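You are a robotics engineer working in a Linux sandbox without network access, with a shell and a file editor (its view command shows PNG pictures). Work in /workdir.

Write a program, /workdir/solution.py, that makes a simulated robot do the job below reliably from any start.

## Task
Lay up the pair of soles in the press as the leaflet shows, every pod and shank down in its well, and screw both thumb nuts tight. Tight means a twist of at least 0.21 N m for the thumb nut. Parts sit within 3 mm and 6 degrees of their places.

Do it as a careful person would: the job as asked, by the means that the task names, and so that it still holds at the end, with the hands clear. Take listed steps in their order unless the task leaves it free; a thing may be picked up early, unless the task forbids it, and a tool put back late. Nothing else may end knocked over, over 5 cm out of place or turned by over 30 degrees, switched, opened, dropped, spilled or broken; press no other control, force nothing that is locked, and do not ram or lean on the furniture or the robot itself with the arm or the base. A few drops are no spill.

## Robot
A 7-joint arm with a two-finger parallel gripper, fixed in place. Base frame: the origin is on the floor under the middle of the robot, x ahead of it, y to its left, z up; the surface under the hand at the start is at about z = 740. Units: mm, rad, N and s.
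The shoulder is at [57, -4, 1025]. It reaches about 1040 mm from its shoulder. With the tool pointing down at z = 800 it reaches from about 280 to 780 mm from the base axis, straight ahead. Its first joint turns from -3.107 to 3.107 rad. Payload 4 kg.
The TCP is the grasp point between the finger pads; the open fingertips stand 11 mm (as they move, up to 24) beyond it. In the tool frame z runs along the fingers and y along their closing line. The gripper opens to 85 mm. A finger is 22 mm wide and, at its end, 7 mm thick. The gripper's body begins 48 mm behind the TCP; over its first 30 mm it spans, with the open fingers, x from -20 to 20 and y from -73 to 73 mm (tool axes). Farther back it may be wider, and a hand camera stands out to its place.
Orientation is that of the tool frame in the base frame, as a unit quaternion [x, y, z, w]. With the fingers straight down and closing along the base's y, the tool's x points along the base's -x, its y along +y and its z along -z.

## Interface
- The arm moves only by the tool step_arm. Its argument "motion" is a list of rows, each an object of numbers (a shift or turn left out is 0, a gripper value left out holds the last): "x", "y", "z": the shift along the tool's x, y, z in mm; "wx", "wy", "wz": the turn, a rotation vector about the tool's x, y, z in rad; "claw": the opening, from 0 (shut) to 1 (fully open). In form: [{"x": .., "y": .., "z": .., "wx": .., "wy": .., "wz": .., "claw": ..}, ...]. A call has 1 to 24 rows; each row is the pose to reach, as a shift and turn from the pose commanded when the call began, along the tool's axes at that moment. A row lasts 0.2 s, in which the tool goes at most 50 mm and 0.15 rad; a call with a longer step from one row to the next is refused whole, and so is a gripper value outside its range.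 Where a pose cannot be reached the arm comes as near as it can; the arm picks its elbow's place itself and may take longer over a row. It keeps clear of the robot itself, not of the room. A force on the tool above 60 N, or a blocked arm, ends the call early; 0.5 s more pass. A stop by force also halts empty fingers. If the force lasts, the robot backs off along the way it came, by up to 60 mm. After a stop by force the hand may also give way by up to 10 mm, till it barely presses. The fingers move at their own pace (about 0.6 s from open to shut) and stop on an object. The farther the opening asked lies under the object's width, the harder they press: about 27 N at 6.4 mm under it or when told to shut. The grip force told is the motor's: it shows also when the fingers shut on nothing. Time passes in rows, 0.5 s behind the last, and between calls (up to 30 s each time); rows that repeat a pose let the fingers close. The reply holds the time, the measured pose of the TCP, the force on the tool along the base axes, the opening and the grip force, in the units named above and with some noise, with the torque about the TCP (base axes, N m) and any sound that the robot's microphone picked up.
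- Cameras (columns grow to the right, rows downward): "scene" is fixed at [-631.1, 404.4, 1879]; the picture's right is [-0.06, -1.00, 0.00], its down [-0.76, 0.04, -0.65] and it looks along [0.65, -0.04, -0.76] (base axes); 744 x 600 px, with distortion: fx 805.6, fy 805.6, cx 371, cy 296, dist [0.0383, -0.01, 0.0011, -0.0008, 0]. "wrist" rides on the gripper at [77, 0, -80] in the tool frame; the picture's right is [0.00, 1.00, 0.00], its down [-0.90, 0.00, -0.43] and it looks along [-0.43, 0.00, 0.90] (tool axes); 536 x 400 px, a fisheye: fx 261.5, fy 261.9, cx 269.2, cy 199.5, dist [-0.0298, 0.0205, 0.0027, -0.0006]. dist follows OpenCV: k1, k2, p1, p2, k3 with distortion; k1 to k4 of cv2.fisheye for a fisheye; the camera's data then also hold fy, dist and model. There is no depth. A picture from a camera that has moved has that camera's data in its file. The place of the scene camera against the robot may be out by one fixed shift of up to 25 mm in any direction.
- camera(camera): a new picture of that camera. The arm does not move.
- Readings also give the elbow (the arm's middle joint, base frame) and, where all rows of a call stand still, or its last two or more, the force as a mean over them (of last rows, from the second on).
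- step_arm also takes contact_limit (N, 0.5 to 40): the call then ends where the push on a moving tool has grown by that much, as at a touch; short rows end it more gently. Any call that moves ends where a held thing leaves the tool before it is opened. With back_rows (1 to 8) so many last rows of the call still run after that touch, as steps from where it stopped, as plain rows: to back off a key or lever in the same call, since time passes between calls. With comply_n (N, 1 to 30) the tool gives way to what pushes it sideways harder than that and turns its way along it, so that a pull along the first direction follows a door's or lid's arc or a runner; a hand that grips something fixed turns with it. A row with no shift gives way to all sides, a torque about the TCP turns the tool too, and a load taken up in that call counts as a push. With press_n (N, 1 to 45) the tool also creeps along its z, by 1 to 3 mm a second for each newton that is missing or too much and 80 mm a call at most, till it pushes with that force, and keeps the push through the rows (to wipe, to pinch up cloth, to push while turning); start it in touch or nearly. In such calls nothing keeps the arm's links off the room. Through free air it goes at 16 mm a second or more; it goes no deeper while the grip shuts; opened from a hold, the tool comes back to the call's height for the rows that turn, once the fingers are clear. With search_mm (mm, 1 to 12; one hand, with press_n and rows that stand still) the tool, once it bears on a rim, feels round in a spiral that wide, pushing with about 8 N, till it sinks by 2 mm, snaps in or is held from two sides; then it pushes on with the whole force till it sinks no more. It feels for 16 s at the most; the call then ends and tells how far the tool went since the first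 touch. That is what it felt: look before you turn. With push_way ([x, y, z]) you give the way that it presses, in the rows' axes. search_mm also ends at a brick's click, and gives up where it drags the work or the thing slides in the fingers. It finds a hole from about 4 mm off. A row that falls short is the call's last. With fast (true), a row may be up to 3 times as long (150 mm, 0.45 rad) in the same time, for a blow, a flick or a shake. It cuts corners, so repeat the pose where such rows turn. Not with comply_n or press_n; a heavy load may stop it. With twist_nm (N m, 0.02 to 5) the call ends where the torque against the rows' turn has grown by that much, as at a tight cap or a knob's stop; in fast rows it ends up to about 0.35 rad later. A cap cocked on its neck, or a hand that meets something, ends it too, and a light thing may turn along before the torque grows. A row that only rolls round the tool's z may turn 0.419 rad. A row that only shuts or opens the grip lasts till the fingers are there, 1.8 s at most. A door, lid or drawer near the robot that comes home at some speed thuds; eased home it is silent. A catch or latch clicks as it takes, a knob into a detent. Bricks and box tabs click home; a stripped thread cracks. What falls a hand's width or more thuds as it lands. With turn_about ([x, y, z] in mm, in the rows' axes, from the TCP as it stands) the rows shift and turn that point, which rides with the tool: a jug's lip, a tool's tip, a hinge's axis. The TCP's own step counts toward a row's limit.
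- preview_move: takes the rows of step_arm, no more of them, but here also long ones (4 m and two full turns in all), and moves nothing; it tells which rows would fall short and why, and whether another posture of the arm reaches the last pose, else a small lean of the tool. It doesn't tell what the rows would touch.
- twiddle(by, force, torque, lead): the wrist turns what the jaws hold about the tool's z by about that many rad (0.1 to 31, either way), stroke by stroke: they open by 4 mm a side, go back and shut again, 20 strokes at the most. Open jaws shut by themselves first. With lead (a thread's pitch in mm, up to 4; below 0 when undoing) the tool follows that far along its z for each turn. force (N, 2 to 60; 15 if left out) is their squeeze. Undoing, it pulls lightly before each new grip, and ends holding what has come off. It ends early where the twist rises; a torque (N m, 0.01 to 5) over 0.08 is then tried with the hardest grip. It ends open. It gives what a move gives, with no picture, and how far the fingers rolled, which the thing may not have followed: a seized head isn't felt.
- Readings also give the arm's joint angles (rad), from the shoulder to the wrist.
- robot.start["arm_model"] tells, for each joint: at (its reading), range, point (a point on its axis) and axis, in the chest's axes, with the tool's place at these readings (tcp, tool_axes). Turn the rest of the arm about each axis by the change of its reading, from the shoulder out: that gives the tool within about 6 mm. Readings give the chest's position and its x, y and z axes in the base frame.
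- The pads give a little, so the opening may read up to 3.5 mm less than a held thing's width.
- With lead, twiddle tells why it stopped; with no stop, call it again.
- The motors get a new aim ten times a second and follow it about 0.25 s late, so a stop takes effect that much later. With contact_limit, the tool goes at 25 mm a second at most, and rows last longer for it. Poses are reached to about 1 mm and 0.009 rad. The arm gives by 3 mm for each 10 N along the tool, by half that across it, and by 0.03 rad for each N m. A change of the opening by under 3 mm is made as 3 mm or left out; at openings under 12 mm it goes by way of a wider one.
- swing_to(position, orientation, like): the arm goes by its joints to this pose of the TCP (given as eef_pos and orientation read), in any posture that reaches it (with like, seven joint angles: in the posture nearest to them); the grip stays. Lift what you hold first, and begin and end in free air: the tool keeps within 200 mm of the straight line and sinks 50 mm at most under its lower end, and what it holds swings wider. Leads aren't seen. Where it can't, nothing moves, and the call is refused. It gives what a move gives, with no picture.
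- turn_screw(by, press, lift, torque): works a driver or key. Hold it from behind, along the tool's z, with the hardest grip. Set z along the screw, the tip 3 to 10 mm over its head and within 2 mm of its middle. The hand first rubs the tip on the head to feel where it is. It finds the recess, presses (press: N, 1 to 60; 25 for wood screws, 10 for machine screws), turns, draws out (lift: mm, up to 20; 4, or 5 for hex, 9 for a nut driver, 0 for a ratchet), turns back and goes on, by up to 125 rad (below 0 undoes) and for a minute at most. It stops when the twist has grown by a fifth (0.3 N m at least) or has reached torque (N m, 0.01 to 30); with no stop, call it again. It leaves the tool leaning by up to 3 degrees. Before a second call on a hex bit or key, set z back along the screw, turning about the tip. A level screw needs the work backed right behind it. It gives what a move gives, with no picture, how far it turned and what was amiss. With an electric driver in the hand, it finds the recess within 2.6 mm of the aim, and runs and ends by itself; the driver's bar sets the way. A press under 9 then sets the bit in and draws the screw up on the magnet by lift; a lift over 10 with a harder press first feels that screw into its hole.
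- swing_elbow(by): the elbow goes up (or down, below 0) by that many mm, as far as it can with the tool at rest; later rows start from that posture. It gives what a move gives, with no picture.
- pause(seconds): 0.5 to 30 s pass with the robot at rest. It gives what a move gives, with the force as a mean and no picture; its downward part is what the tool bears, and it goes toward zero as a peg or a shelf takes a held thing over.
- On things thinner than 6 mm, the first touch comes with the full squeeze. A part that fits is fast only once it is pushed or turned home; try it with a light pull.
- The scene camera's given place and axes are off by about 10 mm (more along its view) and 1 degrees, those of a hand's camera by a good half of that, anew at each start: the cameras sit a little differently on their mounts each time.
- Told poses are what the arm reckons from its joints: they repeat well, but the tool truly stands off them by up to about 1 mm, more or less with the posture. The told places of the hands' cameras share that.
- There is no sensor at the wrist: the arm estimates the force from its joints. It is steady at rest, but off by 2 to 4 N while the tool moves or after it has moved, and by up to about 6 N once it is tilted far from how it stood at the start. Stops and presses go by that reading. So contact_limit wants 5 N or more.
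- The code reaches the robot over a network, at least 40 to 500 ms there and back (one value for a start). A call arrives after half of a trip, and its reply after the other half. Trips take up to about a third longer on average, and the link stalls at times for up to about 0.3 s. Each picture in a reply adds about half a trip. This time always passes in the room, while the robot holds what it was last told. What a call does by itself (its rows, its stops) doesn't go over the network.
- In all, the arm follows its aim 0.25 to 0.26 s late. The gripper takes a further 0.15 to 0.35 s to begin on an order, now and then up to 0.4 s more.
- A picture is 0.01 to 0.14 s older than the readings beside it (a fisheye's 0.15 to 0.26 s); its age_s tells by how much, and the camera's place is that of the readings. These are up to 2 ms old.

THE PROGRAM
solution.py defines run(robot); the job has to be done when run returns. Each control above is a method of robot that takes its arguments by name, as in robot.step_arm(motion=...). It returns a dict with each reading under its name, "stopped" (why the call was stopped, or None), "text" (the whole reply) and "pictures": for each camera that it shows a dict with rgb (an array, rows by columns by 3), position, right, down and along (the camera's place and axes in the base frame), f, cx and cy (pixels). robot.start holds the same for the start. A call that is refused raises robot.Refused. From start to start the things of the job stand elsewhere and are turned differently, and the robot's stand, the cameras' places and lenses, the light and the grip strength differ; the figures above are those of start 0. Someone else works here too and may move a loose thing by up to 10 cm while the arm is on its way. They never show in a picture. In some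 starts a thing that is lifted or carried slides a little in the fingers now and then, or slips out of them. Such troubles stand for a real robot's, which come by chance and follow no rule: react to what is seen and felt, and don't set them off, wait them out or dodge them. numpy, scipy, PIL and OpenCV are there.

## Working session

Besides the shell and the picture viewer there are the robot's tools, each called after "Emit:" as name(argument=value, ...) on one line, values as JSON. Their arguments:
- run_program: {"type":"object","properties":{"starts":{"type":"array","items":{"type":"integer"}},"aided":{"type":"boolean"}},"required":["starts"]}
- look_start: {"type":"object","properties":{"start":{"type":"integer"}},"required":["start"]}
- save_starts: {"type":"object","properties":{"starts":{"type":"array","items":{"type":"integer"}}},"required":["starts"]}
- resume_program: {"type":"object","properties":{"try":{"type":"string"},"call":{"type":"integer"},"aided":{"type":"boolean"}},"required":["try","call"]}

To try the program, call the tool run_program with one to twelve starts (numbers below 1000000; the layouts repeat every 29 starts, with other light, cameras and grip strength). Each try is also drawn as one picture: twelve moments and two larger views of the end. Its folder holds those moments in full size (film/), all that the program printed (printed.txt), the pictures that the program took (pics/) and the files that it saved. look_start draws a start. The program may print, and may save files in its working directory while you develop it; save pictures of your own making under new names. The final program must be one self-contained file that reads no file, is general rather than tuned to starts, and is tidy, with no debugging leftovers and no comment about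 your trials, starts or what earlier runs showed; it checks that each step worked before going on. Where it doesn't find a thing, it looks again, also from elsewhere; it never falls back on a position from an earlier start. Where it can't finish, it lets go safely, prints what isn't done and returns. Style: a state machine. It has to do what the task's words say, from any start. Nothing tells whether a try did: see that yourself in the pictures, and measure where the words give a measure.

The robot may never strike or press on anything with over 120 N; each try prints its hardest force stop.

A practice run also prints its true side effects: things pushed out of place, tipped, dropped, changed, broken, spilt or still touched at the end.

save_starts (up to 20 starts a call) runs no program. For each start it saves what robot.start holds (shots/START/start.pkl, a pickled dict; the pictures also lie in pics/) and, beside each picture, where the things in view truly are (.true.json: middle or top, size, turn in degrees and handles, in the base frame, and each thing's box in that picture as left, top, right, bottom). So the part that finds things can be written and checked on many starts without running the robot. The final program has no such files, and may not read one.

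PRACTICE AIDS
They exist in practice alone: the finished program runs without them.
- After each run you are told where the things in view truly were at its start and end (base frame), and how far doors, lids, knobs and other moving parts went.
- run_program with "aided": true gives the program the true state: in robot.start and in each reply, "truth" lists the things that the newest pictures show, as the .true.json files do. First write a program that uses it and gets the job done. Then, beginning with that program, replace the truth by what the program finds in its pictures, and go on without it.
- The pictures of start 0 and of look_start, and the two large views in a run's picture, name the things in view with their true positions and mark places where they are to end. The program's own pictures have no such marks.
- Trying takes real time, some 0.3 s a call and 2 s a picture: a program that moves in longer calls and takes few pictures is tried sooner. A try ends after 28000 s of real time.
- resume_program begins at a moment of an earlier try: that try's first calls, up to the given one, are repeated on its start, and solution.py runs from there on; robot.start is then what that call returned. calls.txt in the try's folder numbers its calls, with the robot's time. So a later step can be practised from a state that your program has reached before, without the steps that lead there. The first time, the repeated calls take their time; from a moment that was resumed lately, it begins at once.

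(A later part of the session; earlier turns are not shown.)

```bash
cd /workdir && cat src/d_arm.py src/e_plan.py
```

```text
# ---------------------------------------------------------------- the arm

BASE_AXIS = np.array([60.0, 0.0])
SHOULDER = np.array([60.0, 0.0, 1025.0])
WRIST_TO_TCP = 309.5
STROKE = 85.0
TOUCHED = 'as was asked'
POSE_NOISE = np.diag([0.45] * 3 + [0.003] * 3) ** 2


class Setback(Exception):
    """A move did not work out; the text tells what was seen or felt."""


def polar(T):
    """A tool pose as radius and azimuth round the base axis, height, roll against the azimuth, tilt and lean."""
    x, y = T[:2, 3] - BASE_AXIS
    azimuth = np.arctan2(y, x)
    heading, pitch, lean = Rotation.from_matrix(T[:3, :3] @ FLIP).as_euler('ZYX')
    return np.array([np.hypot(x, y), azimuth, T[2, 3], wrap(heading - azimuth), -pitch, lean])


def from_polar(radius, azimuth, z, roll, tilt, lean=0.0):
    x, y = BASE_AXIS + radius * np.array([np.cos(azimuth), np.sin(azimuth)])
    return pose(down(azimuth + roll, tilt, lean), (x, y, z))


def eased(count):
    """Shares of a way that start and end gently and never step by more than 1 / count."""
    n = int(np.ceil(count)) + 3
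    speeds = np.minimum(np.minimum(np.arange(1, n + 1), np.arange(n, 0, -1)), 2.5)
    return np.cumsum(speeds) / speeds.sum()


def mileage(stops):
    """How far along their path these polar stops lie; a turn counts as 300 mm a radian."""
    radius, azimuth, z, roll, tilt, lean = np.diff(stops, axis=0).T
    shift = np.linalg.norm([radius, azimuth * stops[1:, 0], z], axis=0)
    turn = 300 * np.linalg.norm([azimuth + roll, tilt, lean], axis=0)
    return np.r_[0, np.cumsum(np.maximum(shift, turn) + 1e-9)]


def resample(stops, shares):
    miles = mileage(stops)
    return np.column_stack([np.interp(shares * miles[-1], miles, column) for column in stops.T])


def sweep(legs, step):
    """Poses along legs of polar stops, slowing down between the legs."""
    stops = [resample(leg, eased(mileage(leg)[-1] / step)) for leg in legs if mileage(leg)[-1] > 0.5]
    return [from_polar(*stop) for stop in np.vstack([*stops, legs[-1][-1]])]


class Arm:
    """Drives the robot by poses in the base frame and keeps its latest readings.

    Rows count from the commanded pose, which is not told: a Kalman filter estimates it as the aim.
    """

    def __init__(self, robot):
        self.robot = robot
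        self.settle(robot.start)

    def read(self, reply):
        self.T = pose(Rotation.from_quat(reply['orientation']).as_matrix(), reply['eef_pos'])
        self.gap = reply['finger_gap']
        self.joints = np.array(reply['joint angles'])
        self.force = np.array(reply['contact_force'])
        self.stopped = reply.get('stopped')
        self.text = reply['text']  #DEV
        self.squeeze = reply['gripper_force']  #DEV
        if self.stopped and 'as was asked' not in self.stopped:  #DEV
            log('   stopped:', self.stopped[:250], 'force', self.force, 'z %.1f' % self.T[2, 3])  #DEV

    def settle(self, reply):
        """Takes the measured pose as the aim, after a call that left the commanded one unknown."""
        self.read(reply)
        self.aim, self.doubt = self.T.copy(), 2 * POSE_NOISE

    def move_aim(self, T):
        back = inv(T) @ self.aim
        R = back[:3, :3]
        carry = np.block([[R, np.cross(back[:3, 3], R, axis=0)], [np.zeros((3, 3)), R]])
        self.aim, self.doubt = T.copy(), carry @ self.doubt @ carry.T + 0.01 * POSE_NOISE

    def send(self, poses, gap=None, **options):
        """One call of step_arm; True if the tool got to the last pose."""
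        rows = [dict(zip(('x', 'y', 'z', 'wx', 'wy', 'wz'), step_of(inv(self.aim) @ T).tolist())) for T in poses]
        if gap is not None:
            rows[0]['claw'] = float(np.clip(gap / STROKE, 0, 1))
        reply = self.robot.step_arm(motion=rows, **options)
        self.read(reply)
        miss = step_of(inv(poses[-1]) @ self.T)
        if self.stopped and TOUCHED in self.stopped:
            way = poses[-1][:3, 3] - self.aim[:3, 3]
            share = (self.T[:3, 3] - self.aim[:3, 3]) @ way / (way @ way)
            self.move_aim(self.aim @ nudge(share * step_of(inv(self.aim) @ poses[-1])))
            self.doubt += 0.3 * POSE_NOISE
            return False
        if self.stopped or np.linalg.norm(miss[:3]) > 7 or np.linalg.norm(miss[3:]) > 0.04:
            log('   off by', miss, self.text[-300:] if not self.stopped else '')  #DEV
            self.settle(reply)
            return False
        self.move_aim(poses[-1])
        self.miss = miss  #DEV
        return True

    def refine_aim(self):
        """Draws the aim toward the measured pose; for use in free air."""
        gain = self.doubt @ np.linalg.inv(self.doubt + POSE_NOISE)
        self.aim = self.aim @ nudge(gain @ step_of(inv(self.aim) @ self.T))
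        self.doubt = self.doubt - gain @ self.doubt

    def follow(self, poses, gap=None):
        """Runs through the poses in free air."""
        for first in range(0, len(poses), 24):
            rows = poses[first:first + 24]
            there = self.send(rows, None if first else gap)
            if not there and (self.stopped or apart(self.T, rows[-1]) > 20 or not self.send(self.straight(rows[-1], 35))):
                raise Setback(self.stopped or 'the arm fell short')
        self.refine_aim()

    def straight(self, T, step):
        shift, turn = T[:3, 3] - self.aim[:3, 3], logr(self.aim[:3, :3].T @ T[:3, :3])
        shares = eased(max(np.linalg.norm(shift) / step, np.linalg.norm(turn) / 0.12))
        return [pose(self.aim[:3, :3] @ rotv(turn * share), self.aim[:3, 3] + shift * share) for share in shares]

    def line(self, T, gap=None):
        self.follow(self.straight(T, 35) + [T], gap)

    def rise(self, by):
        self.line(raised(self.aim, by))

    def feel(self, T, limit=7.0, step=4.0):
        """Moves slowly toward T and stops at a touch; True if there was one."""
        step = max(step, np.linalg.norm(T[:3, 3] - self.aim[:3, 3]) / 20)
        there = self.send(self.straight(T, step), contact_limit=limit)
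        if self.stopped and TOUCHED not in self.stopped:
            raise Setback(self.stopped)
        return not there

    def feel_round(self, radius):
        """Presses down lightly in a spiral until what is held sinks in."""
        way = (self.aim[:3, :3].T @ [0, 0, -1.0]).tolist()
        self.settle(self.robot.step_arm(motion=[{}, {}], press_n=8, search_mm=radius, push_way=way))
        self.doubt *= 100

    def twiddle(self, by, torque):
        """Screws on what lies between the jaws; returns the angle turned and whether the torque was reached."""
        reply = self.robot.twiddle(by=by, lead=PITCH, torque=torque)
        self.settle(reply)
        log('   twiddle', by, torque, reply['fingers rolled'], reply['strokes'], reply.get('heard'), self.gap)  #DEV
        if self.stopped and 'twist' not in self.stopped:
            raise Setback(self.stopped)
        return reply['fingers rolled'], bool(self.stopped)

    def ends(self, T):
        """The aim and T in polar form, with rolls between which the wrist's range lets it turn."""
        start, end = polar(self.aim), polar(T)
        start[3] = self.joints[6] + wrap(start[3] - self.joints[6])
        if abs(end[3] - start[3]) > np.pi and abs(end[3]) > np.pi - 0.1:
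            end[3] -= 2 * np.pi * np.sign(end[3])
        return start, end

    def grip(self, gap):
        self.send([self.aim], gap)


# ---------------------------------------------------------------- planning

SHUT_BY = 7.0
SOLE_GRIPS = [(-15, 6.4, 0, 52, 0), (-28, 5.3, 0.1, 54, 0.6), (-6, 6.8, 0, 56, 0.6), (-45, 3.5, 0.1, 59, 2),
              (54, -0.6, -0.28, 75, 2), (-69, 1.3, 0.05, 61, 2.5)]


@dataclass(eq=False)
class Grip:
    """The tool's pose in a part's frame, the width between the pads and the opening to come in with.

    A final grip suits putting the part into the press; the others only serve to bring it nearer.
    """
    T: np.ndarray
    width: float
    opening: float
    final: bool
    cost: float


def make_grips(x, y, z, headings, tilts, width, final=False, cost=0.0, aside=0.0):
    """Grips whose pads are centred on (x, y), or so far aside of it, with their lowest corner at height z."""
    tip = tip_reach(width)
    for heading in headings:
        for tilt in tilts:
            R = down(heading, tilt)
            middle = R @ [aside - 11 * np.sign(tilt) * ramp(abs(tilt), 0.18, 0.8), 0, tip]
            T = pose(R, (x - middle[0], y - middle[1], z - R[2, 2] * tip + 11 * abs(R[2, 0])))
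            for room, extra in ((14, 0.0), (7, 0.5)):
                yield Grip(T, width, min(width + room, STROKE), final, cost + extra + 0.5 * abs(tilt))


@cache
def grips(kind, side):
    both, across = (0, np.pi), (np.pi / 2, -np.pi / 2)
    tilts = np.radians([-20, -10, 0, 10, 20, 30, 40, 50, 58])
    if kind.round:
        around, width = np.radians(np.arange(0, 360, 15)), 2 * kind.size
        found = [*make_grips(0, 0, 6.5 if kind is NUT else 4.0, around, [0], width, final=True),
                 *make_grips(0, 0, 1.5, around, tilts, width),
                 *make_grips(0, 0, 5.0, around, tilts[2:], width, cost=1.0),
                 *(grip for aside in (-6, 6) for grip in make_grips(0, 0, 2.5, around, [0], width, cost=0.4, aside=aside))]
    elif kind is SHANK:
        found = [*make_grips(0, 0, 4.0, both, [0], 18, final=True), *make_grips(0, 0, 1.5, across, tilts, 60)]
        for x, z in product((0, -14, 14, -27, 27), (1.5, 5.0)):
            found += make_grips(x, 0, z, both, tilts, 18, cost=abs(x) / 30 + z / 5)
    elif kind is BAR:
        found = [*make_grips(24, 0, 2.0, [0], [0], 28, final=True), *make_grips(-24, 0, 2.0, [np.pi], [0], 28, final=True),
                 *(grip for x in range(-60, 61, 20) for grip in make_grips(x, 0, 1.5, both, tilts, 28, cost=abs(x) / 20))]
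    elif kind is BOARD:
        x, y, length, width = HANDLE
        found = [*make_grips(x + 6, side * y, 12, both, [0], width, final=True),
                 *make_grips(x + 6, side * y, 10.5, both, tilts, width),
                 *make_grips(x, side * y, 10.5, across, tilts, length, cost=0.3)]
    else:
        z = 1.5 if kind is OUTSOLE else 4.0
        found = [*make_grips(-22, side * 5.8, z, [0], [0.18], 52, final=True)]
        for x, y, turn, width, cost in SOLE_GRIPS:
            found += make_grips(x, side * y, 1.5, side * turn + np.array(both), tilts, width, cost=cost)
        if kind is MIDSOLE:
            for turn in np.radians(np.arange(-60, 61, 20)):
                x, y = np.array(HEEL_WELL) - 26 * np.array([np.cos(turn), np.sin(turn)])
                headings = side * turn + np.array(across)
                found += make_grips(x, side * y, 8.5, headings, tilts, 13, cost=3.0)
    return found


@cache
def hand_points(gap):
    """Points all over the gripper, its camera and the wrist, in the tool frame."""
    points = []
    for half, profile in hand_blocks(gap):
        rim = np.linspace(profile, np.roll(profile, 1, axis=0), 7).reshape(-1, 2)
        points += [(x, side * y, z) for x in np.linspace(-half, half, 6) for y, z in rim for side in (1, -1)]
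    points += [(x, y, z) for x, y in circle(0, 0, 47, 30)[0] for z in range(-260, -79, 20)]
    points += [(x, y, z) for x in range(45, 106, 6) for y in range(-30, 31, 6) for z in (-64, -120)]
    return np.array(points)


def body_points(kind, side):
    """Points all over a part's underside, in its own frame."""
    return at_height(np.vstack([kind.outline[0] * [1, side] * share for share in (1, 0.7, 0.35)]), 0)


def in_reach(T, spare=0):
    wrists = apply(T, [0, 0, -WRIST_TO_TCP]) + [[0, 0, 0], [0, 0, 100]]
    return all(255 + spare < np.linalg.norm(wrist - SHOULDER) < 718 - spare for wrist in wrists)


def awkwardness(T):
    roll = abs(polar(T)[3])
    return 0.3 * roll + 1.5 * ramp(roll, 2.5, 3.0)


class Terrain:
    """Heights of all that stands on the table, grown sideways by a margin, on a millimetre grid."""
    CORNER, SIZE = np.array([-500, -900]), (1800, 1050)

    def __init__(self, press, leaflet, parts, margin):
        self.to_press = inv(press)
        self.heights = np.full(self.SIZE, TABLE, np.float32)
        self.paint(press, PLATE_OUTLINE, 0)
        for k in range(10):
            self.paint(leaflet, rectangle(140 + 7.5 * k, 0, 300 - 15 * k, LEAFLET_WIDTH + 20, 2, 2, 0), 32 * (k + 1))
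        for part in sorted(parts, key=lambda part: part.T[2, 3]):
            for curve, height in [(part.kind.outline, part.kind.height), *part.kind.relief]:
                self.paint(part.T, curve, height, part.side)
        for side in (LEFT, RIGHT):
            for pin in PINS:
                self.paint(press, circle(*pin, 3.8, 12), PIN_TOP, side)
            self.paint(press, circle(STUD_X, STUD_Y, 4.2, 12), STUD_TOP, side)
        self.heights = cv2.dilate(self.heights, cv2.getStructuringElement(cv2.MORPH_ELLIPSE, (2 * margin + 1,) * 2))

    def cells(self, points):
        return (apply(self.to_press, points)[:, :2] - self.CORNER).round().astype(np.int32)

    def paint(self, T, curve, height, side=LEFT):
        rim = apply(T, at_height(curve[0] * [1, side], height))
        cells = self.cells(rim)
        corner = cells.min(0)
        inside = cv2.fillPoly(np.zeros(np.ptp(cells, axis=0)[::-1] + 1, np.uint8), [cells - corner], 1)
        x, y = np.clip(np.argwhere(inside.T) + corner, 0, np.array(self.SIZE[::-1]) - 1).T
        plane = np.linalg.lstsq(np.c_[cells, np.ones(len(cells))], rim[:, 2], rcond=None)[0]
        self.heights[y, x] = np.minimum(plane[0] * x + plane[1] * y + plane[2], rim[:, 2].max())

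    def headroom(self, T, points):
        """How far the lowest of these points, placed at T, lies above what is under it."""
        placed = apply(T, points)
        x, y = np.clip(self.cells(placed), 0, np.array(self.SIZE[::-1]) - 1).T
        return (placed[:, 2] - self.heights[y, x]).min()


class Planner:
    """Chooses grips and places at which the arm reaches and the hand touches nothing."""

    def __init__(self, press, leaflet, parts):
        self.tight, self.roomy, self.wide = (Terrain(press, leaflet, parts, margin) for margin in (2, 5, 14))

    def cost(self, tool, opening, spare=0):
        points = hand_points(round(opening))
        if not in_reach(tool, spare) or self.tight.headroom(tool, points) < 0.2:
            return np.inf
        return awkwardness(tool) + (self.roomy.headroom(tool, points) < 0.2)

    def lies_free(self, part):
        """Whether the part lies on the table with nothing under it."""
        return not part.astray and self.tight.headroom(part.T, 0.9 * body_points(part.kind, part.side)) > -0.5

    def ranked(self, kind, side, T, final):
        """The usable grips on a part at T, the best first."""
        costs = {grip: grip.cost + self.cost(T @ grip.T, grip.opening) + np.abs(polar(T @ grip.T)[4:]) @ (1.5, 4)
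                 for grip in grips(kind, side) if grip.final == final}
        return sorted((grip for grip in costs if costs[grip] < np.inf), key=costs.get)

    def staging(self, part, grip, held, table):
        """A free place on the table to set a part down at, where a final grip suits it; None if there is none."""
        body = body_points(part.kind, part.side)
        finals = [final for final in grips(part.kind, part.side) if final.final]
        heading = heading_of(part.T @ inv(held)) - heading_of(inv(held))
        spots = sorted(((np.hypot(*(xy - part.T[:2, 3])) + 100 * abs(turn), *xy, heading + turn)
                        for xy in table.spots for turn in np.radians(np.arange(-180, 180, 15))))
        for terrain, spare, limit in ((self.wide, 15, 0.6), (self.roomy, 5, 1.0), (self.roomy, 0, 1.7), (self.roomy, 0, np.inf)):
            for _, x, y, yaw in spots:
                spot = flat(x, y, TABLE, yaw)
                tool = spot @ inv(held)
                if (in_reach(tool) and terrain.headroom(spot, body) > -0.5
                        and table.holds(apply(spot, body[:len(body) // 3:6]))
                        and any(self.cost(spot @ final.T, final.opening, spare) < limit for final in finals)
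                        and self.cost(tool, grip.opening) < limit + 0.4):
                    return spot
        return None


class Table:
    """The part of the table's top that is known for sure: the hull of all that was seen lying on it."""

    def __init__(self, points):
        self.hull = cv2.convexHull(points[:, :2].astype(np.float32))
        grid = np.mgrid[-700:800:25, -700:800:25].reshape(2, -1).T
        self.spots = [xy for xy in grid if 330 < np.linalg.norm(xy - BASE_AXIS) < 760 and self.holds([xy])]

    def holds(self, points):
        return all(cv2.pointPolygonTest(self.hull, (float(p[0]), float(p[1])), False) >= 0 for p in points)


def bowed(start, end, press=None, x=None):
    """Polar stops 10 mm apart from start to end, on a way that bows out to this x of the press frame if one is given."""
    t = np.linspace(0, np.pi, 300)
    shares = (1 - np.sign(np.cos(t)) * np.abs(np.cos(t)) ** 0.6) / 2
    stops = start + np.outer(shares, end - start)
    if x is not None:
        a, b = (apply(inv(press), from_polar(*stop)[:3, 3]) for stop in (start, end))
        way = a + np.outer(shares, b - a)
        way[:, 0] += (x - way[:, 0]) * np.abs(np.sin(t)) ** 0.6
        ahead, left = (apply(press, way)[:, :2] - BASE_AXIS).T
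        stops[:, 0], stops[:, 1] = np.hypot(ahead, left), np.arctan2(left, ahead)
    return resample(stops, np.linspace(0, 1, int(mileage(stops)[-1] / 10) + 2))


def route(terrain, start, end, points, headroom):
    """Legs that lead up, across and down with these points of the hand just over the terrain.

    Low ways are preferred to short ones, so that what slips out of the fingers does not fall far.
    """
    best, least = None, np.inf
    for x in (None, -170, -140, -90, -40, 40, 90):
        stops = bowed(start, end, inv(terrain.to_press), x)
        miles, poses = mileage(stops), [from_polar(*stop) for stop in stops]
        needs = stops[:, 2] + headroom - [terrain.headroom(T, points) for T in poses]
        slopes = needs - 0.8 * np.maximum(np.abs(miles[:, None] - miles) - 20, 0)
        unhindered = (slopes.max(1) <= stops[:, 2]).all()
        stops[:, 2] = np.maximum(stops[:, 2], slopes.max(1))
        whole = np.vstack([start, stops, end])
        cost = np.diff(mileage(whole)) @ (1 + ((whole[1:, 2] - min(start[2], end[2])) / 30) ** 2)
        if cost < least and (x is None or all(in_reach(from_polar(*stop)) for stop in stops[2:-2:2])):
            best, least = [whole[:2], stops, whole[-2:]], cost
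        if unhindered:
            break
    return best
```

```bash
cd /workdir && sed -n 1,290p src/f_job.py
```

```text
# ---------------------------------------------------------------- the job

PATIENCE = 9
SNUG, TIGHT, PROOF = 0.06, 0.3, 0.255
STATIONS = [[(-60, -340), (-240, -340), (-250, 0), (-240, 340), (-60, 340)],
            [(-170, 500), (-200, 170), (-200, -170), (-170, -500)],
            [(40, -480), (20, -220), (20, 220), (40, 480)]]


class Job:
    """The state machine: each state is a method that returns the next one, or raises a Setback."""

    def __init__(self, robot):
        self.robot = robot
        self.arm = Arm(robot)
        self.told_mount = inv(self.arm.T) @ camera_pose(robot.start['pictures']['wrist'])
        self.mount = self.told_mount
        self.white = np.ones(3)
        self.press = self.leaflet = self.table = None
        self.todo = leaflet_steps()
        self.loose, self.placed, self.setbacks = [], [], []
        self.part = self.grip = self.held = self.stretch = self.turn = None
        self.attempts, self.views = 0, []
        self.nut_holds = {}
        self.twists = [(RIGHT, SNUG), (LEFT, TIGHT), (RIGHT, TIGHT), (LEFT, PROOF), (RIGHT, PROOF), (LEFT, PROOF)]

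    def work(self, state=None):
        state = state or self.find_press
        while state:
            snapshot(self, state)  #DEV
            try:
                state = state()
            except (Setback, self.robot.Refused) as setback:
                log('!! setback in', state.__name__, str(setback)[:150])  #DEV
                self.setbacks.append(str(setback))
                state = self.recover if len(self.setbacks) < PATIENCE else self.give_up

    # seeing

    def look(self, balance=False):
        picture = self.robot.camera(camera='wrist')['pictures']['wrist']
        if balance:
            self.white = table_colour(picture)
        view = View(picture, camera_pose(picture) @ inv(self.told_mount), self.mount, self.arm.gap, self.white)
        LOOKS.append((self.arm.gap, view.tool))  #DEV
        return view

    def off_limits(self, T):
        """Whether no part can lie on the table there: under the press or the leaflet, or far out of reach."""
        x, y, _ = apply(inv(self.leaflet), T[:3, 3])
        under_press = (np.abs(apply(inv(self.press), T[:3, 3])[:2]) < (122, 133)).all()
        return under_press or (x > 0 and abs(y) < LEAFLET_WIDTH / 2 + 0.3 * x) or polar(T)[0] > 1050

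    def wanted(self):
        return [(step.kind, step.side if step.kind.sided else LEFT) for step in self.todo]

    def missing(self):
        wanted, seen = self.wanted(), [(part.kind, part.side) for part in self.loose if not part.missed]
        return [entry for entry in wanted if seen.count(entry) < wanted.count(entry)]

    def note(self, view, span=480):
        """Brings the list of loose parts up to date with a view."""
        wanted = self.wanted()
        for kind, side in dict.fromkeys(wanted):
            known = [part for part in self.loose if (part.kind, part.side) == (kind, side)]
            fits = [found for found in spot(view, kind, side, span) if not self.off_limits(found.T)]
            for part in known:
                distance = np.linalg.norm(part.T[:3, 3] - view.T[:3, 3])
                same = next((found for found in fits if apart(found.T, part.T) < 0.5 * kind.size + 4), None)
                if same:
                    fits.remove(same)
                if same and (part.missed or not part.astray):
                    if distance < part.range + 60 or apart(same.T, part.T) > 6:
                        part.T, part.range = kind.nearest(same.T, part.T), distance
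                    part.missed = False
                elif distance < 330 and not part.astray and view.shows(apply(part.T, 1.2 * body_points(kind, side))).all():
                    part.missed = not confirm(view, part)
                    if part.missed:  #DEV
                        log('   missed', kind.name, self.show(part.T))  #DEV
            for found in fits:
                lost = [part for part in known if part.missed] if len(known) >= wanted.count((kind, side)) else []
                part = min(lost, key=lambda part: apart(part.T, found.T)) if lost else Part(kind, side, found.T)
                part.T, part.range, part.missed = found.T, np.linalg.norm(found.T[:3, 3] - view.T[:3, 3]), False
                if not lost:
                    known.append(part)
                    self.loose.append(part)
                if self.table:  #DEV
                    log('   new', kind.name, self.show(found.T), found.match, len(lost))  #DEV
            surplus = len(known) - wanted.count((kind, side))
            for part in [part for part in known if part.missed][:max(surplus, 0)]:
                self.loose.remove(part)

    def show(self, T):  #DEV
        T = inv(self.press) @ T  #DEV
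        return np.r_[T[:3, 3], np.degrees(Rotation.from_matrix(T[:3, :3]).as_euler('xyz'))].round(1)  #DEV

    def gauge_hold(self, view):
        """Measures how the part lies in the fingers, where it may have slid."""
        kind = self.part.kind
        shape, guess = kind.shape(self.part.side), view.tool @ self.held
        found = fit([view], shape, guess, (3, 1, 0.4, 0.005, 0.03, 0.02 * (not kind.round)), stretch=self.stretch)
        if found.match < 0.8:
            slack = (8, 1, 0.4, 0.005, 0.03, 0) if kind.round else (8, 3, 2, 0.03, 0.1, 0.1)
            wider = fit([view], shape, guess, slack, (24, 16, 10, 7, 4, 2.5, 2), self.stretch)
            found = wider if wider.match > found.match + 0.1 else found
        change = step_of(inv(guess) @ found.T)  #DEV
        log('   in hand', change[:3], np.degrees(change[3:]), found.seen, found.match)  #DEV
        if found.match > 0.5:
            self.held = inv(view.tool) @ found.T

    # places

    def midsole(self, side):
        return next(part for part in self.placed if part.kind is MIDSOLE and part.side == side)

    def place(self, step=None):
        """Where the part of a step is to end; of the current one if none is named."""
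        step = step or self.todo[0]
        if step.kind in INSERTS:
            return self.midsole(step.side).T @ inv(flat(0, step.side * SOLE_Y, OUTSOLE.height)) @ step.place
        return self.press @ step.place

    def entry(self):
        """How far above its place the part first meets what guides it."""
        step = self.todo[0]
        return WELL_DEPTH if step.kind in INSERTS else (PIN_TOP if step.kind.sided else STUD_TOP) - step.place[2, 3]

    def tool_over(self, height):
        """The tool's pose that holds the part so high above its place."""
        return raised(self.place() @ self.turn, height) @ inv(self.held)

    def standing(self):
        """How high above its place the held part is."""
        return (self.arm.T @ self.held)[2, 3] - self.place()[2, 3]

    # moving

    def planner(self, without=None):
        return Planner(self.press, self.leaflet, [part for part in self.loose + self.placed if part is not without])

    def fly(self, T, gap=None):
        start, end = self.arm.ends(T)
        if self.leaflet is None:
            self.arm.follow(sweep([bowed(start, end)], 38), gap)
            return
        points = np.vstack([hand_points(round(opening)) for opening in (self.arm.gap, gap or self.arm.gap)])
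        headroom, step = 14.0, 38
        if self.held is not None:
            points = np.vstack([points, apply(self.held, body_points(self.part.kind, self.part.side))])
            headroom, step = 8 + 0.055 * self.part.kind.size, 30
        terrain = Terrain(self.press, self.leaflet, self.loose + self.placed, 14)
        self.arm.follow(sweep(route(terrain, start, end, points, headroom), step), gap)

    def overhead(self, x, y, z=1040, tilt=0.35):
        """A pose to look down from, over (x, y) in the press frame; it shifts a little after each setback."""
        count = len(self.setbacks)
        x, y = np.add((x, y), 30 * min(count, 1) * rotz(2.4 * count)[:2, 0])
        radius, *rest = polar(self.press @ pose(down(0, tilt), (x, y, z - PLATE)))
        return from_polar(np.clip(radius, 330, 650), *rest)

    def let_go(self):
        self.arm.grip(self.arm.gap + 8)
        self.held = None

    def choose(self, parts):
        """A part and a grip on it: one that suits the press if there is one, else one to bring it nearer with."""
        planner = self.planner()
        parts = sorted(parts, key=lambda part: (not part.astray, apart(part.T, self.place())))
        for part in parts:
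            for grip in [] if part.astray else planner.ranked(part.kind, part.side, part.T, final=True):
                return part, grip
            others = self.planner(without=part)
            for grip in (others if part.astray else planner).ranked(part.kind, part.side, part.T, final=False)[:6]:
                if others.staging(part, grip, inv(grip.T), self.table) is not None:
                    log('   stage with', polar(part.T @ grip.T)[3:], grip.width)  #DEV
                    return part, grip
        raise Setback('the hand cannot get at it')

    # states: getting to know the bench

    def find_press(self):
        for azimuth in np.radians([22, 50, -5, 80, -35]) + 0.07 * len(self.setbacks):
            self.fly(from_polar(500, azimuth, 1050, 0, 0.35))
            view = self.look(balance=True)
            for _, guess in search(view, PRINT, view.below(PLATE), count=3):
                found = fit([view], PRINT, guess, (20, 20, 15, 0.03, 0.03, 0.1))
                if found.match > 0.78 and found.seen > 0.7:
                    self.press = flat(*found.T[:2, 3], PLATE, yaw_of(found.T))
                    return self.gauge
        raise Setback('the press is not to be seen')

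    def gauge(self):
        views, offsets = [], [np.zeros(6)]
        for x, y, z, heading, tilt in ((0, 40, 140, np.pi / 2, 0.1), (-25, 60, 115, 0, 0.2), (-70, 0, 170, 0, 0.3),
                                       (-25, -60, 115, 0, 0.2), (0, -40, 140, -np.pi / 2, 0.1)):
            self.fly(self.press @ pose(down(heading, tilt), (x, y, z)))
            views.append(self.look())
            offsets.append(step_of(inv(self.arm.T) @ views[-1].tool))
        mount, press, miss = calibrate(views, self.mount, self.press)
        if miss > 0.5:
            raise Setback('the views of the press do not agree')
        self.press = press
        self.mount, self.told_mount = (nudge(np.mean(offsets, axis=0)) @ T for T in (mount, self.told_mount))
        log('press', self.press[:3, 3], np.degrees(yaw_of(self.press)), 'miss', miss, 'told', self.told_mount[:3, 3])  #DEV
        return self.find_leaflet

    def find_leaflet(self):
        for y in (0, -120, 120):
            self.fly(self.overhead(-40, y))
            view = self.look()
            for _, guess in search(view, LEAFLET_FOOT, view.below(TABLE), count=40):
                local = inv(self.press) @ guess
                if 128 < local[0, 3] < 280 and abs(local[1, 3]) < 300 and abs(yaw_of(local)) < 0.45:
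                    self.leaflet = guess
                    log('leaflet', self.show(guess))  #DEV
                    np.savez('calib.npz', mount=self.mount, told=self.told_mount, press=self.press, white=self.white, leaflet=guess)  #DEV
                    self.note(view)
                    return self.survey
        raise Setback('the leaflet is not to be seen')

    def survey(self):
        for stations in STATIONS:
            for x, y in stations:
                self.fly(self.overhead(x, y), STROKE)
                self.note(self.look())
                if self.table and not self.missing():
                    return self.seek
            if not self.missing():
                break
        if not self.table:
            self.table = Table(np.vstack([apply(self.press, at_height(PLATE_OUTLINE[0], 0)),
                                          *(apply(part.T, body_points(part.kind, part.side)) for part in self.loose)]))
        log('missing', [(kind.name, side) for kind, side in self.missing()], len(self.loose))  #DEV
        return self.seek

    # states: fetching a part

    def seek(self):
        if not self.todo:
            return self.tighten
        for _ in range(3):
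            parts = [part for part in self.loose if (part.kind, part.side) == self.wanted()[0]]
            if all(part.missed for part in parts):
                self.part = parts[0] if parts else None
                raise Setback('the part is not to be seen')
            part, grip = self.part, self.grip = self.choose([part for part in parts if not part.missed])
            log('==', str(self.todo[0]), self.show(part.T), 'r', polar(part.T)[0])  #DEV
            before = part.T
            self.fly(part.T @ grip.T @ flat(0, 0, -100), grip.opening)
            if part.astray:
                return self.pick
            self.note(self.look(), 300)
            if (not part.missed and apart(before, part.T) < 15 and abs(yaw_of(inv(before) @ part.T)) < 0.2
                    and self.planner().cost(part.T @ grip.T, grip.opening) < np.inf):
                return self.pick
        raise Setback('the part does not stay where it was seen')

    def pick(self):
        part, grip = self.part, self.grip
        tool = part.T @ grip.T
        upward = np.array([0, 0, 1.0]) - tool[2, 1] * tool[:3, 1]
        self.arm.line(flat(*28 * upward) @ tool)
        view = self.look()
        if part.astray:
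            part.T = refit([*self.views, view], part.kind, part.side, part.T).T
        found = confirm(view, part)
        log('   confirm', self.show(part.T), found and (self.show(found.T), found.match))  #DEV
        if not found:
            raise Setback('the part is not under the hand')
        part.T = found.T
        tool = part.T @ grip.T
        if self.arm.feel(tool, 8, step=9) and self.arm.T[2, 3] - tool[2, 3] > 2.5:
            raise Setback('the fingers came down on something')
        self.arm.grip(grip.width - SHUT_BY)
        view = self.look()
        guess = part.T @ flat(0, 0, 0, yaw_of(inv(part.T) @ tool) * part.kind.round)
        slack = (5, 5, 0, 0, 0, 0.1 * (not part.kind.round), 0.02, 0.05)
        found = fit([view], part.kind.shape(part.side), guess, slack, (12, 7, 4, 2.5, 2))
        log('   shut', self.arm.gap, self.arm.squeeze, 'moved', step_of(inv(guess) @ found.T)[[0, 1, 5]] * [1, 1, 57.3], found.seen, found.match, found.stretch * 100, 'J', self.arm.joints[[5, 6]])  #DEV
        if not self.gripping() or (grip.final and found.match < 0.4):
            raise Setback('the fingers did not shut on the part as planned')
        self.held, self.stretch = inv(view.tool) @ (found.T if found.match > 0.4 else guess), found.stretch
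        self.loose.remove(part)
        return self.carry if grip.final else self.set_down

    def gripping(self):
        return abs(self.arm.gap - self.grip.width) < 4

    def set_down(self):
        part = self.part
```

```bash
cd /workdir && sed -n 291,530p src/f_job.py
```

```text
        spot = self.planner().staging(part, self.grip, self.held, self.table)
        if spot is None:
            spot = part.T
        log('   set down at', self.show(spot))  #DEV
        self.fly(raised(spot, 25) @ inv(self.held))
        self.gauge_hold(self.look())
        self.arm.feel(raised(spot, -1.5) @ inv(self.held))
        self.let_go()
        part.T, part.range = spot, np.inf
        self.loose.append(part)
        self.arm.rise(35)
        return self.seek

    # states: putting it into the press

    def carry(self):
        kind, planner = self.part.kind, self.planner()
        turns = kind.turns()
        seated = raised(self.place(), WELL_DEPTH - 2 if kind in INSERTS else 1)
        costs = [planner.cost(seated @ turn @ inv(self.held), self.grip.width + 7) for turn in turns]
        self.turn, self.attempts = turns[int(np.argmin(costs))], 0
        log('   goal cost', min(costs), np.degrees(yaw_of(self.turn)))  #DEV
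        if min(costs) == np.inf:
            raise Setback('the part lies badly in the fingers')
        self.fly(self.tool_over(self.entry() + 14))
        return self.align

    def align(self):
        part = self.part
        view = self.look()
        self.gauge_hold(view)
        if lean_of(self.grip.T @ self.held) > 0.12:
            raise Setback('the part has tipped in the fingers')
        if part.kind in INSERTS:
            view.hide(apply(view.tool @ self.held, [(x, y, z) for x, y in part.kind.outline[0] for z in (0, 10)]))
            base = self.midsole(self.todo[0].side)
            found = fit([view], MIDSOLE.shape(base.side), base.T, (2, 2, 0, 0, 0, 0.02), (4, 2.5, 2))
            log('   midsole', self.show(base.T)[[0, 1, 5]], self.show(found.T)[[0, 1, 5]], found.seen, found.match)  #DEV
            if found.match > 0.5:
                base.T = found.T
        self.arm.line(self.tool_over(self.entry() + 4))
        return self.seat

    def seat(self):
        kind = self.part.kind
        enough = WELL_DEPTH - 1.2 if kind in INSERTS else THREAD + 3 if kind is NUT else 2.5
        self.attempts += 1
        self.arm.feel(self.tool_over(THREAD - 2 if kind is NUT else -2))
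        log('   seat', self.standing(), step_of(inv(self.place() @ self.turn) @ self.arm.T @ self.held) * [1, 1, 1, 57.3, 57.3, 57.3], self.arm.force)  #DEV
        if self.standing() > enough and (kind is NUT or self.attempts > 1):
            self.arm.feel_round(3)
            log('   felt round', step_of(inv(self.place() @ self.turn) @ self.arm.T @ self.held) * [1, 1, 1, 57.3, 57.3, 57.3])  #DEV
        if not self.gripping():
            raise Setback('the part left the fingers')
        if self.standing() > enough:
            self.arm.rise(self.entry() + 14 - self.standing())
            if self.attempts > 2:
                raise Setback('the part does not go in')
            return self.align
        if kind is NUT:
            return self.run_down
        self.release()
        return self.tamp if kind in INSERTS else self.check

    def release(self):
        """Lets go in the press; until it is checked, the part counts as a loose one that lies there."""
        self.let_go()
        self.part.T = self.place() @ self.turn
        self.loose.append(self.part)

    def tamp(self):
        """Presses a pod or shank down with the shut fingers, and feels whether it is flush."""
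        flush = raised(self.place(), WELL_DEPTH + tip_reach(0))
        flush[:3, :3] = down(yaw_of(self.arm.aim))
        self.arm.rise(14)
        self.arm.line(raised(flush, 12), 0)
        self.arm.feel(raised(flush, -3), step=3)
        if self.arm.T[2, 3] > flush[2, 3] + 1.8:
            self.arm.feel_round(2)
        log('   tamp', self.arm.T[2, 3] - flush[2, 3])  #DEV
        if self.arm.T[2, 3] > flush[2, 3] + 1.8:
            raise Setback('the part stands proud of its well')
        return self.check

    def check(self):
        """Looks whether the part lies in its place."""
        part, place = self.part, self.place() @ self.turn
        self.arm.line(raised(self.arm.aim, 35 if part.kind is NUT else 60), 45 if part.kind.size < 60 else None)
        view = self.look()
        if part.kind in INSERTS:
            there = fills_well(view, part.kind, place)
        else:
            slack = (1, 1, 4, 0, 0, 0) if part.kind is NUT else (3, 3, 0, 0, 0, 0.03)
            found = fit([view], part.kind.shape(part.side), place, slack)
            log('   lies', step_of(inv(place) @ found.T)[[0, 1, 2, 5]] * [1, 1, 1, 57.3], found.seen, found.match)  #DEV
            least, leeway = (0.4, 4.5) if part.kind is NUT else (0.55, 3.0)
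            there = found.match > least and np.linalg.norm((found.T - place)[:3, 3]) < leeway
            place = found.T if part.kind.sided else place
        if not there:
            raise Setback('the part does not show in its place')
        part.T = place
        return self.tick_off

    def tick_off(self):
        self.loose.remove(self.part)
        self.placed.append(self.part)
        self.todo.pop(0)
        self.setbacks.clear()
        self.part = None
        if len(self.placed) >= STOP:  #DEV
            return None  #DEV
        return self.seek

    # states: the nuts

    def run_down(self):
        """Screws a nut on until it is just short of the bar, which would otherwise be levered up."""
        self.nut_holds[self.todo[0].side] = raised(self.arm.T, -self.standing())
        self.part.T, self.held = self.place(), None
        self.loose.append(self.part)
        left = 2 * np.pi * (THREAD - 0.7) / PITCH
        for _ in range(5):
            turned, _ = self.arm.twiddle(min(left, 20), SNUG)
            left -= turned
            if left < 2:
                return self.check
        raise Setback('the nut does not run on its thread')

    def tighten(self):
        """Tightens the nuts by turns, until neither gives any more."""
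        side, torque = self.twists[0]
        hold = self.nut_holds[side]
        self.fly(raised(hold, 35), 44)
        self.look()  #DEV
        if self.arm.feel(hold, 8, step=9) and self.arm.T[2, 3] > hold[2, 3] + 3:
            raise Setback('the fingers came down on a nut')
        turned, reached = self.arm.twiddle(8, torque)
        self.arm.rise(35)
        if not reached:
            self.twists[0] = side, min(torque, PROOF)
            raise Setback('a nut does not come tight')
        self.twists.pop(0)
        settled = torque == PROOF and turned < 0.5 and len(self.twists) < 3
        return self.tighten if self.twists and not settled else self.finish

    # states: when something went wrong, and the end

    def recover(self):
        """Gets the hand empty and clear, then goes on by looking."""
        part = self.part
        if self.table is None:
            return self.find_press if self.leaflet is None else self.survey
        if self.held is not None and self.gripping():
            return self.set_down
        if self.held is not None:
            lost, self.held = self.arm.T @ self.held, None
            log('   lost at', self.show(lost), self.arm.gap)  #DEV
            part.T = flat(*lost[:2, 3], TABLE, yaw_of(lost))
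            self.loose.append(part)
        self.withdraw()
        if part is None:
            return self.survey if self.todo else self.tighten
        part.missed = True
        return self.hunt

    def withdraw(self):
        if self.arm.gap > 3:
            self.let_go()
        self.arm.rise(max(TABLE + 190 - self.arm.T[2, 3], 5))

    def viewpoint(self, T, roll):
        """A free pose from which the camera sees T, rolled about the tool's axis."""
        distance, azimuth = polar(T)[:2]
        planner = self.planner()
        for radius in np.clip(distance - np.arange(0, 200, 30), 290, 630):
            tool = from_polar(radius, azimuth, TABLE + 210, 0, np.arctan2(distance - radius, 300)) @ flat(0, 0, 0, roll)
            if planner.wide.headroom(tool, hand_points(STROKE)) > 20:
                break
        return tool

    def hunt(self):
        """Looks for a part from three sides round where it was last, be it on the table or on other things."""
        part, self.views = self.part, []
        for roll in np.array([0, 1.3, -1.3]) + 0.3 * np.sin(2.4 * (len(self.setbacks) - 1)):
            self.fly(self.viewpoint(part.T, roll), STROKE)
            self.views.append(self.look())
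            self.note(self.views[-1])
            if part not in self.loose or (not part.missed and self.planner(without=part).lies_free(part)):
                return self.seek
        others = [other for other in self.loose + self.placed if other.kind is part.kind and other is not part]
        strays = [found for found in spot_astray(self.views, part.kind, part.side, part.T)
                  if all(np.linalg.norm((found.T - other.T)[:3, 3]) > 8 for other in others)]
        log('   astray at' if strays else '   not found', *[(self.show(f.T).tolist(), round(f.match, 2).item()) for f in strays[:2]])  #DEV
        for step in [step for step in self.todo if step.kind is part.kind and step.kind in INSERTS]:
            place = self.place(step)
            sunk = strays and np.linalg.norm((strays[0].T - place)[:3, 3]) < 8.5
            if sunk or (not strays and all(fills_well(view, part.kind, place) for view in self.views)):
                self.todo.remove(step)
                self.todo.insert(0, step)
                return self.revisit
        part.missed = not strays
        if not strays:
            return self.survey
        part.T = strays[0].T
        return self.seek

    def revisit(self):
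        """Goes over a well whose part turned out to lie in it."""
        self.part.T, self.part.missed, self.turn = self.place(), False, np.eye(4)
        planner, point = self.planner(), raised(self.place(), WELL_DEPTH + tip_reach(0) + 3)[:3, 3]
        tool = min((pose(down(heading), point) for heading in np.radians(range(0, 360, 15))),
                   key=lambda tool: planner.cost(tool, 0))
        self.fly(raised(tool, 10), 0)
        return self.tamp

    def finish(self):
        self.fly(self.overhead(-60, 0))
        self.look()  #DEV
        print('Done: the soles are laid up and both nuts are tight.')

    def give_up(self):
        try:
            if self.held is not None and self.gripping():
                self.set_down()
        except (Setback, self.robot.Refused):
            pass
        try:
            self.withdraw()
        except (Setback, self.robot.Refused):
            pass
        undone = [str(step) for step in self.todo] + ['tightening the nuts']
        print(f'Stopped, as {self.setbacks[-1]}. Not done: {", ".join(undone)}.')


def run(robot):
    Job(robot).work()
```

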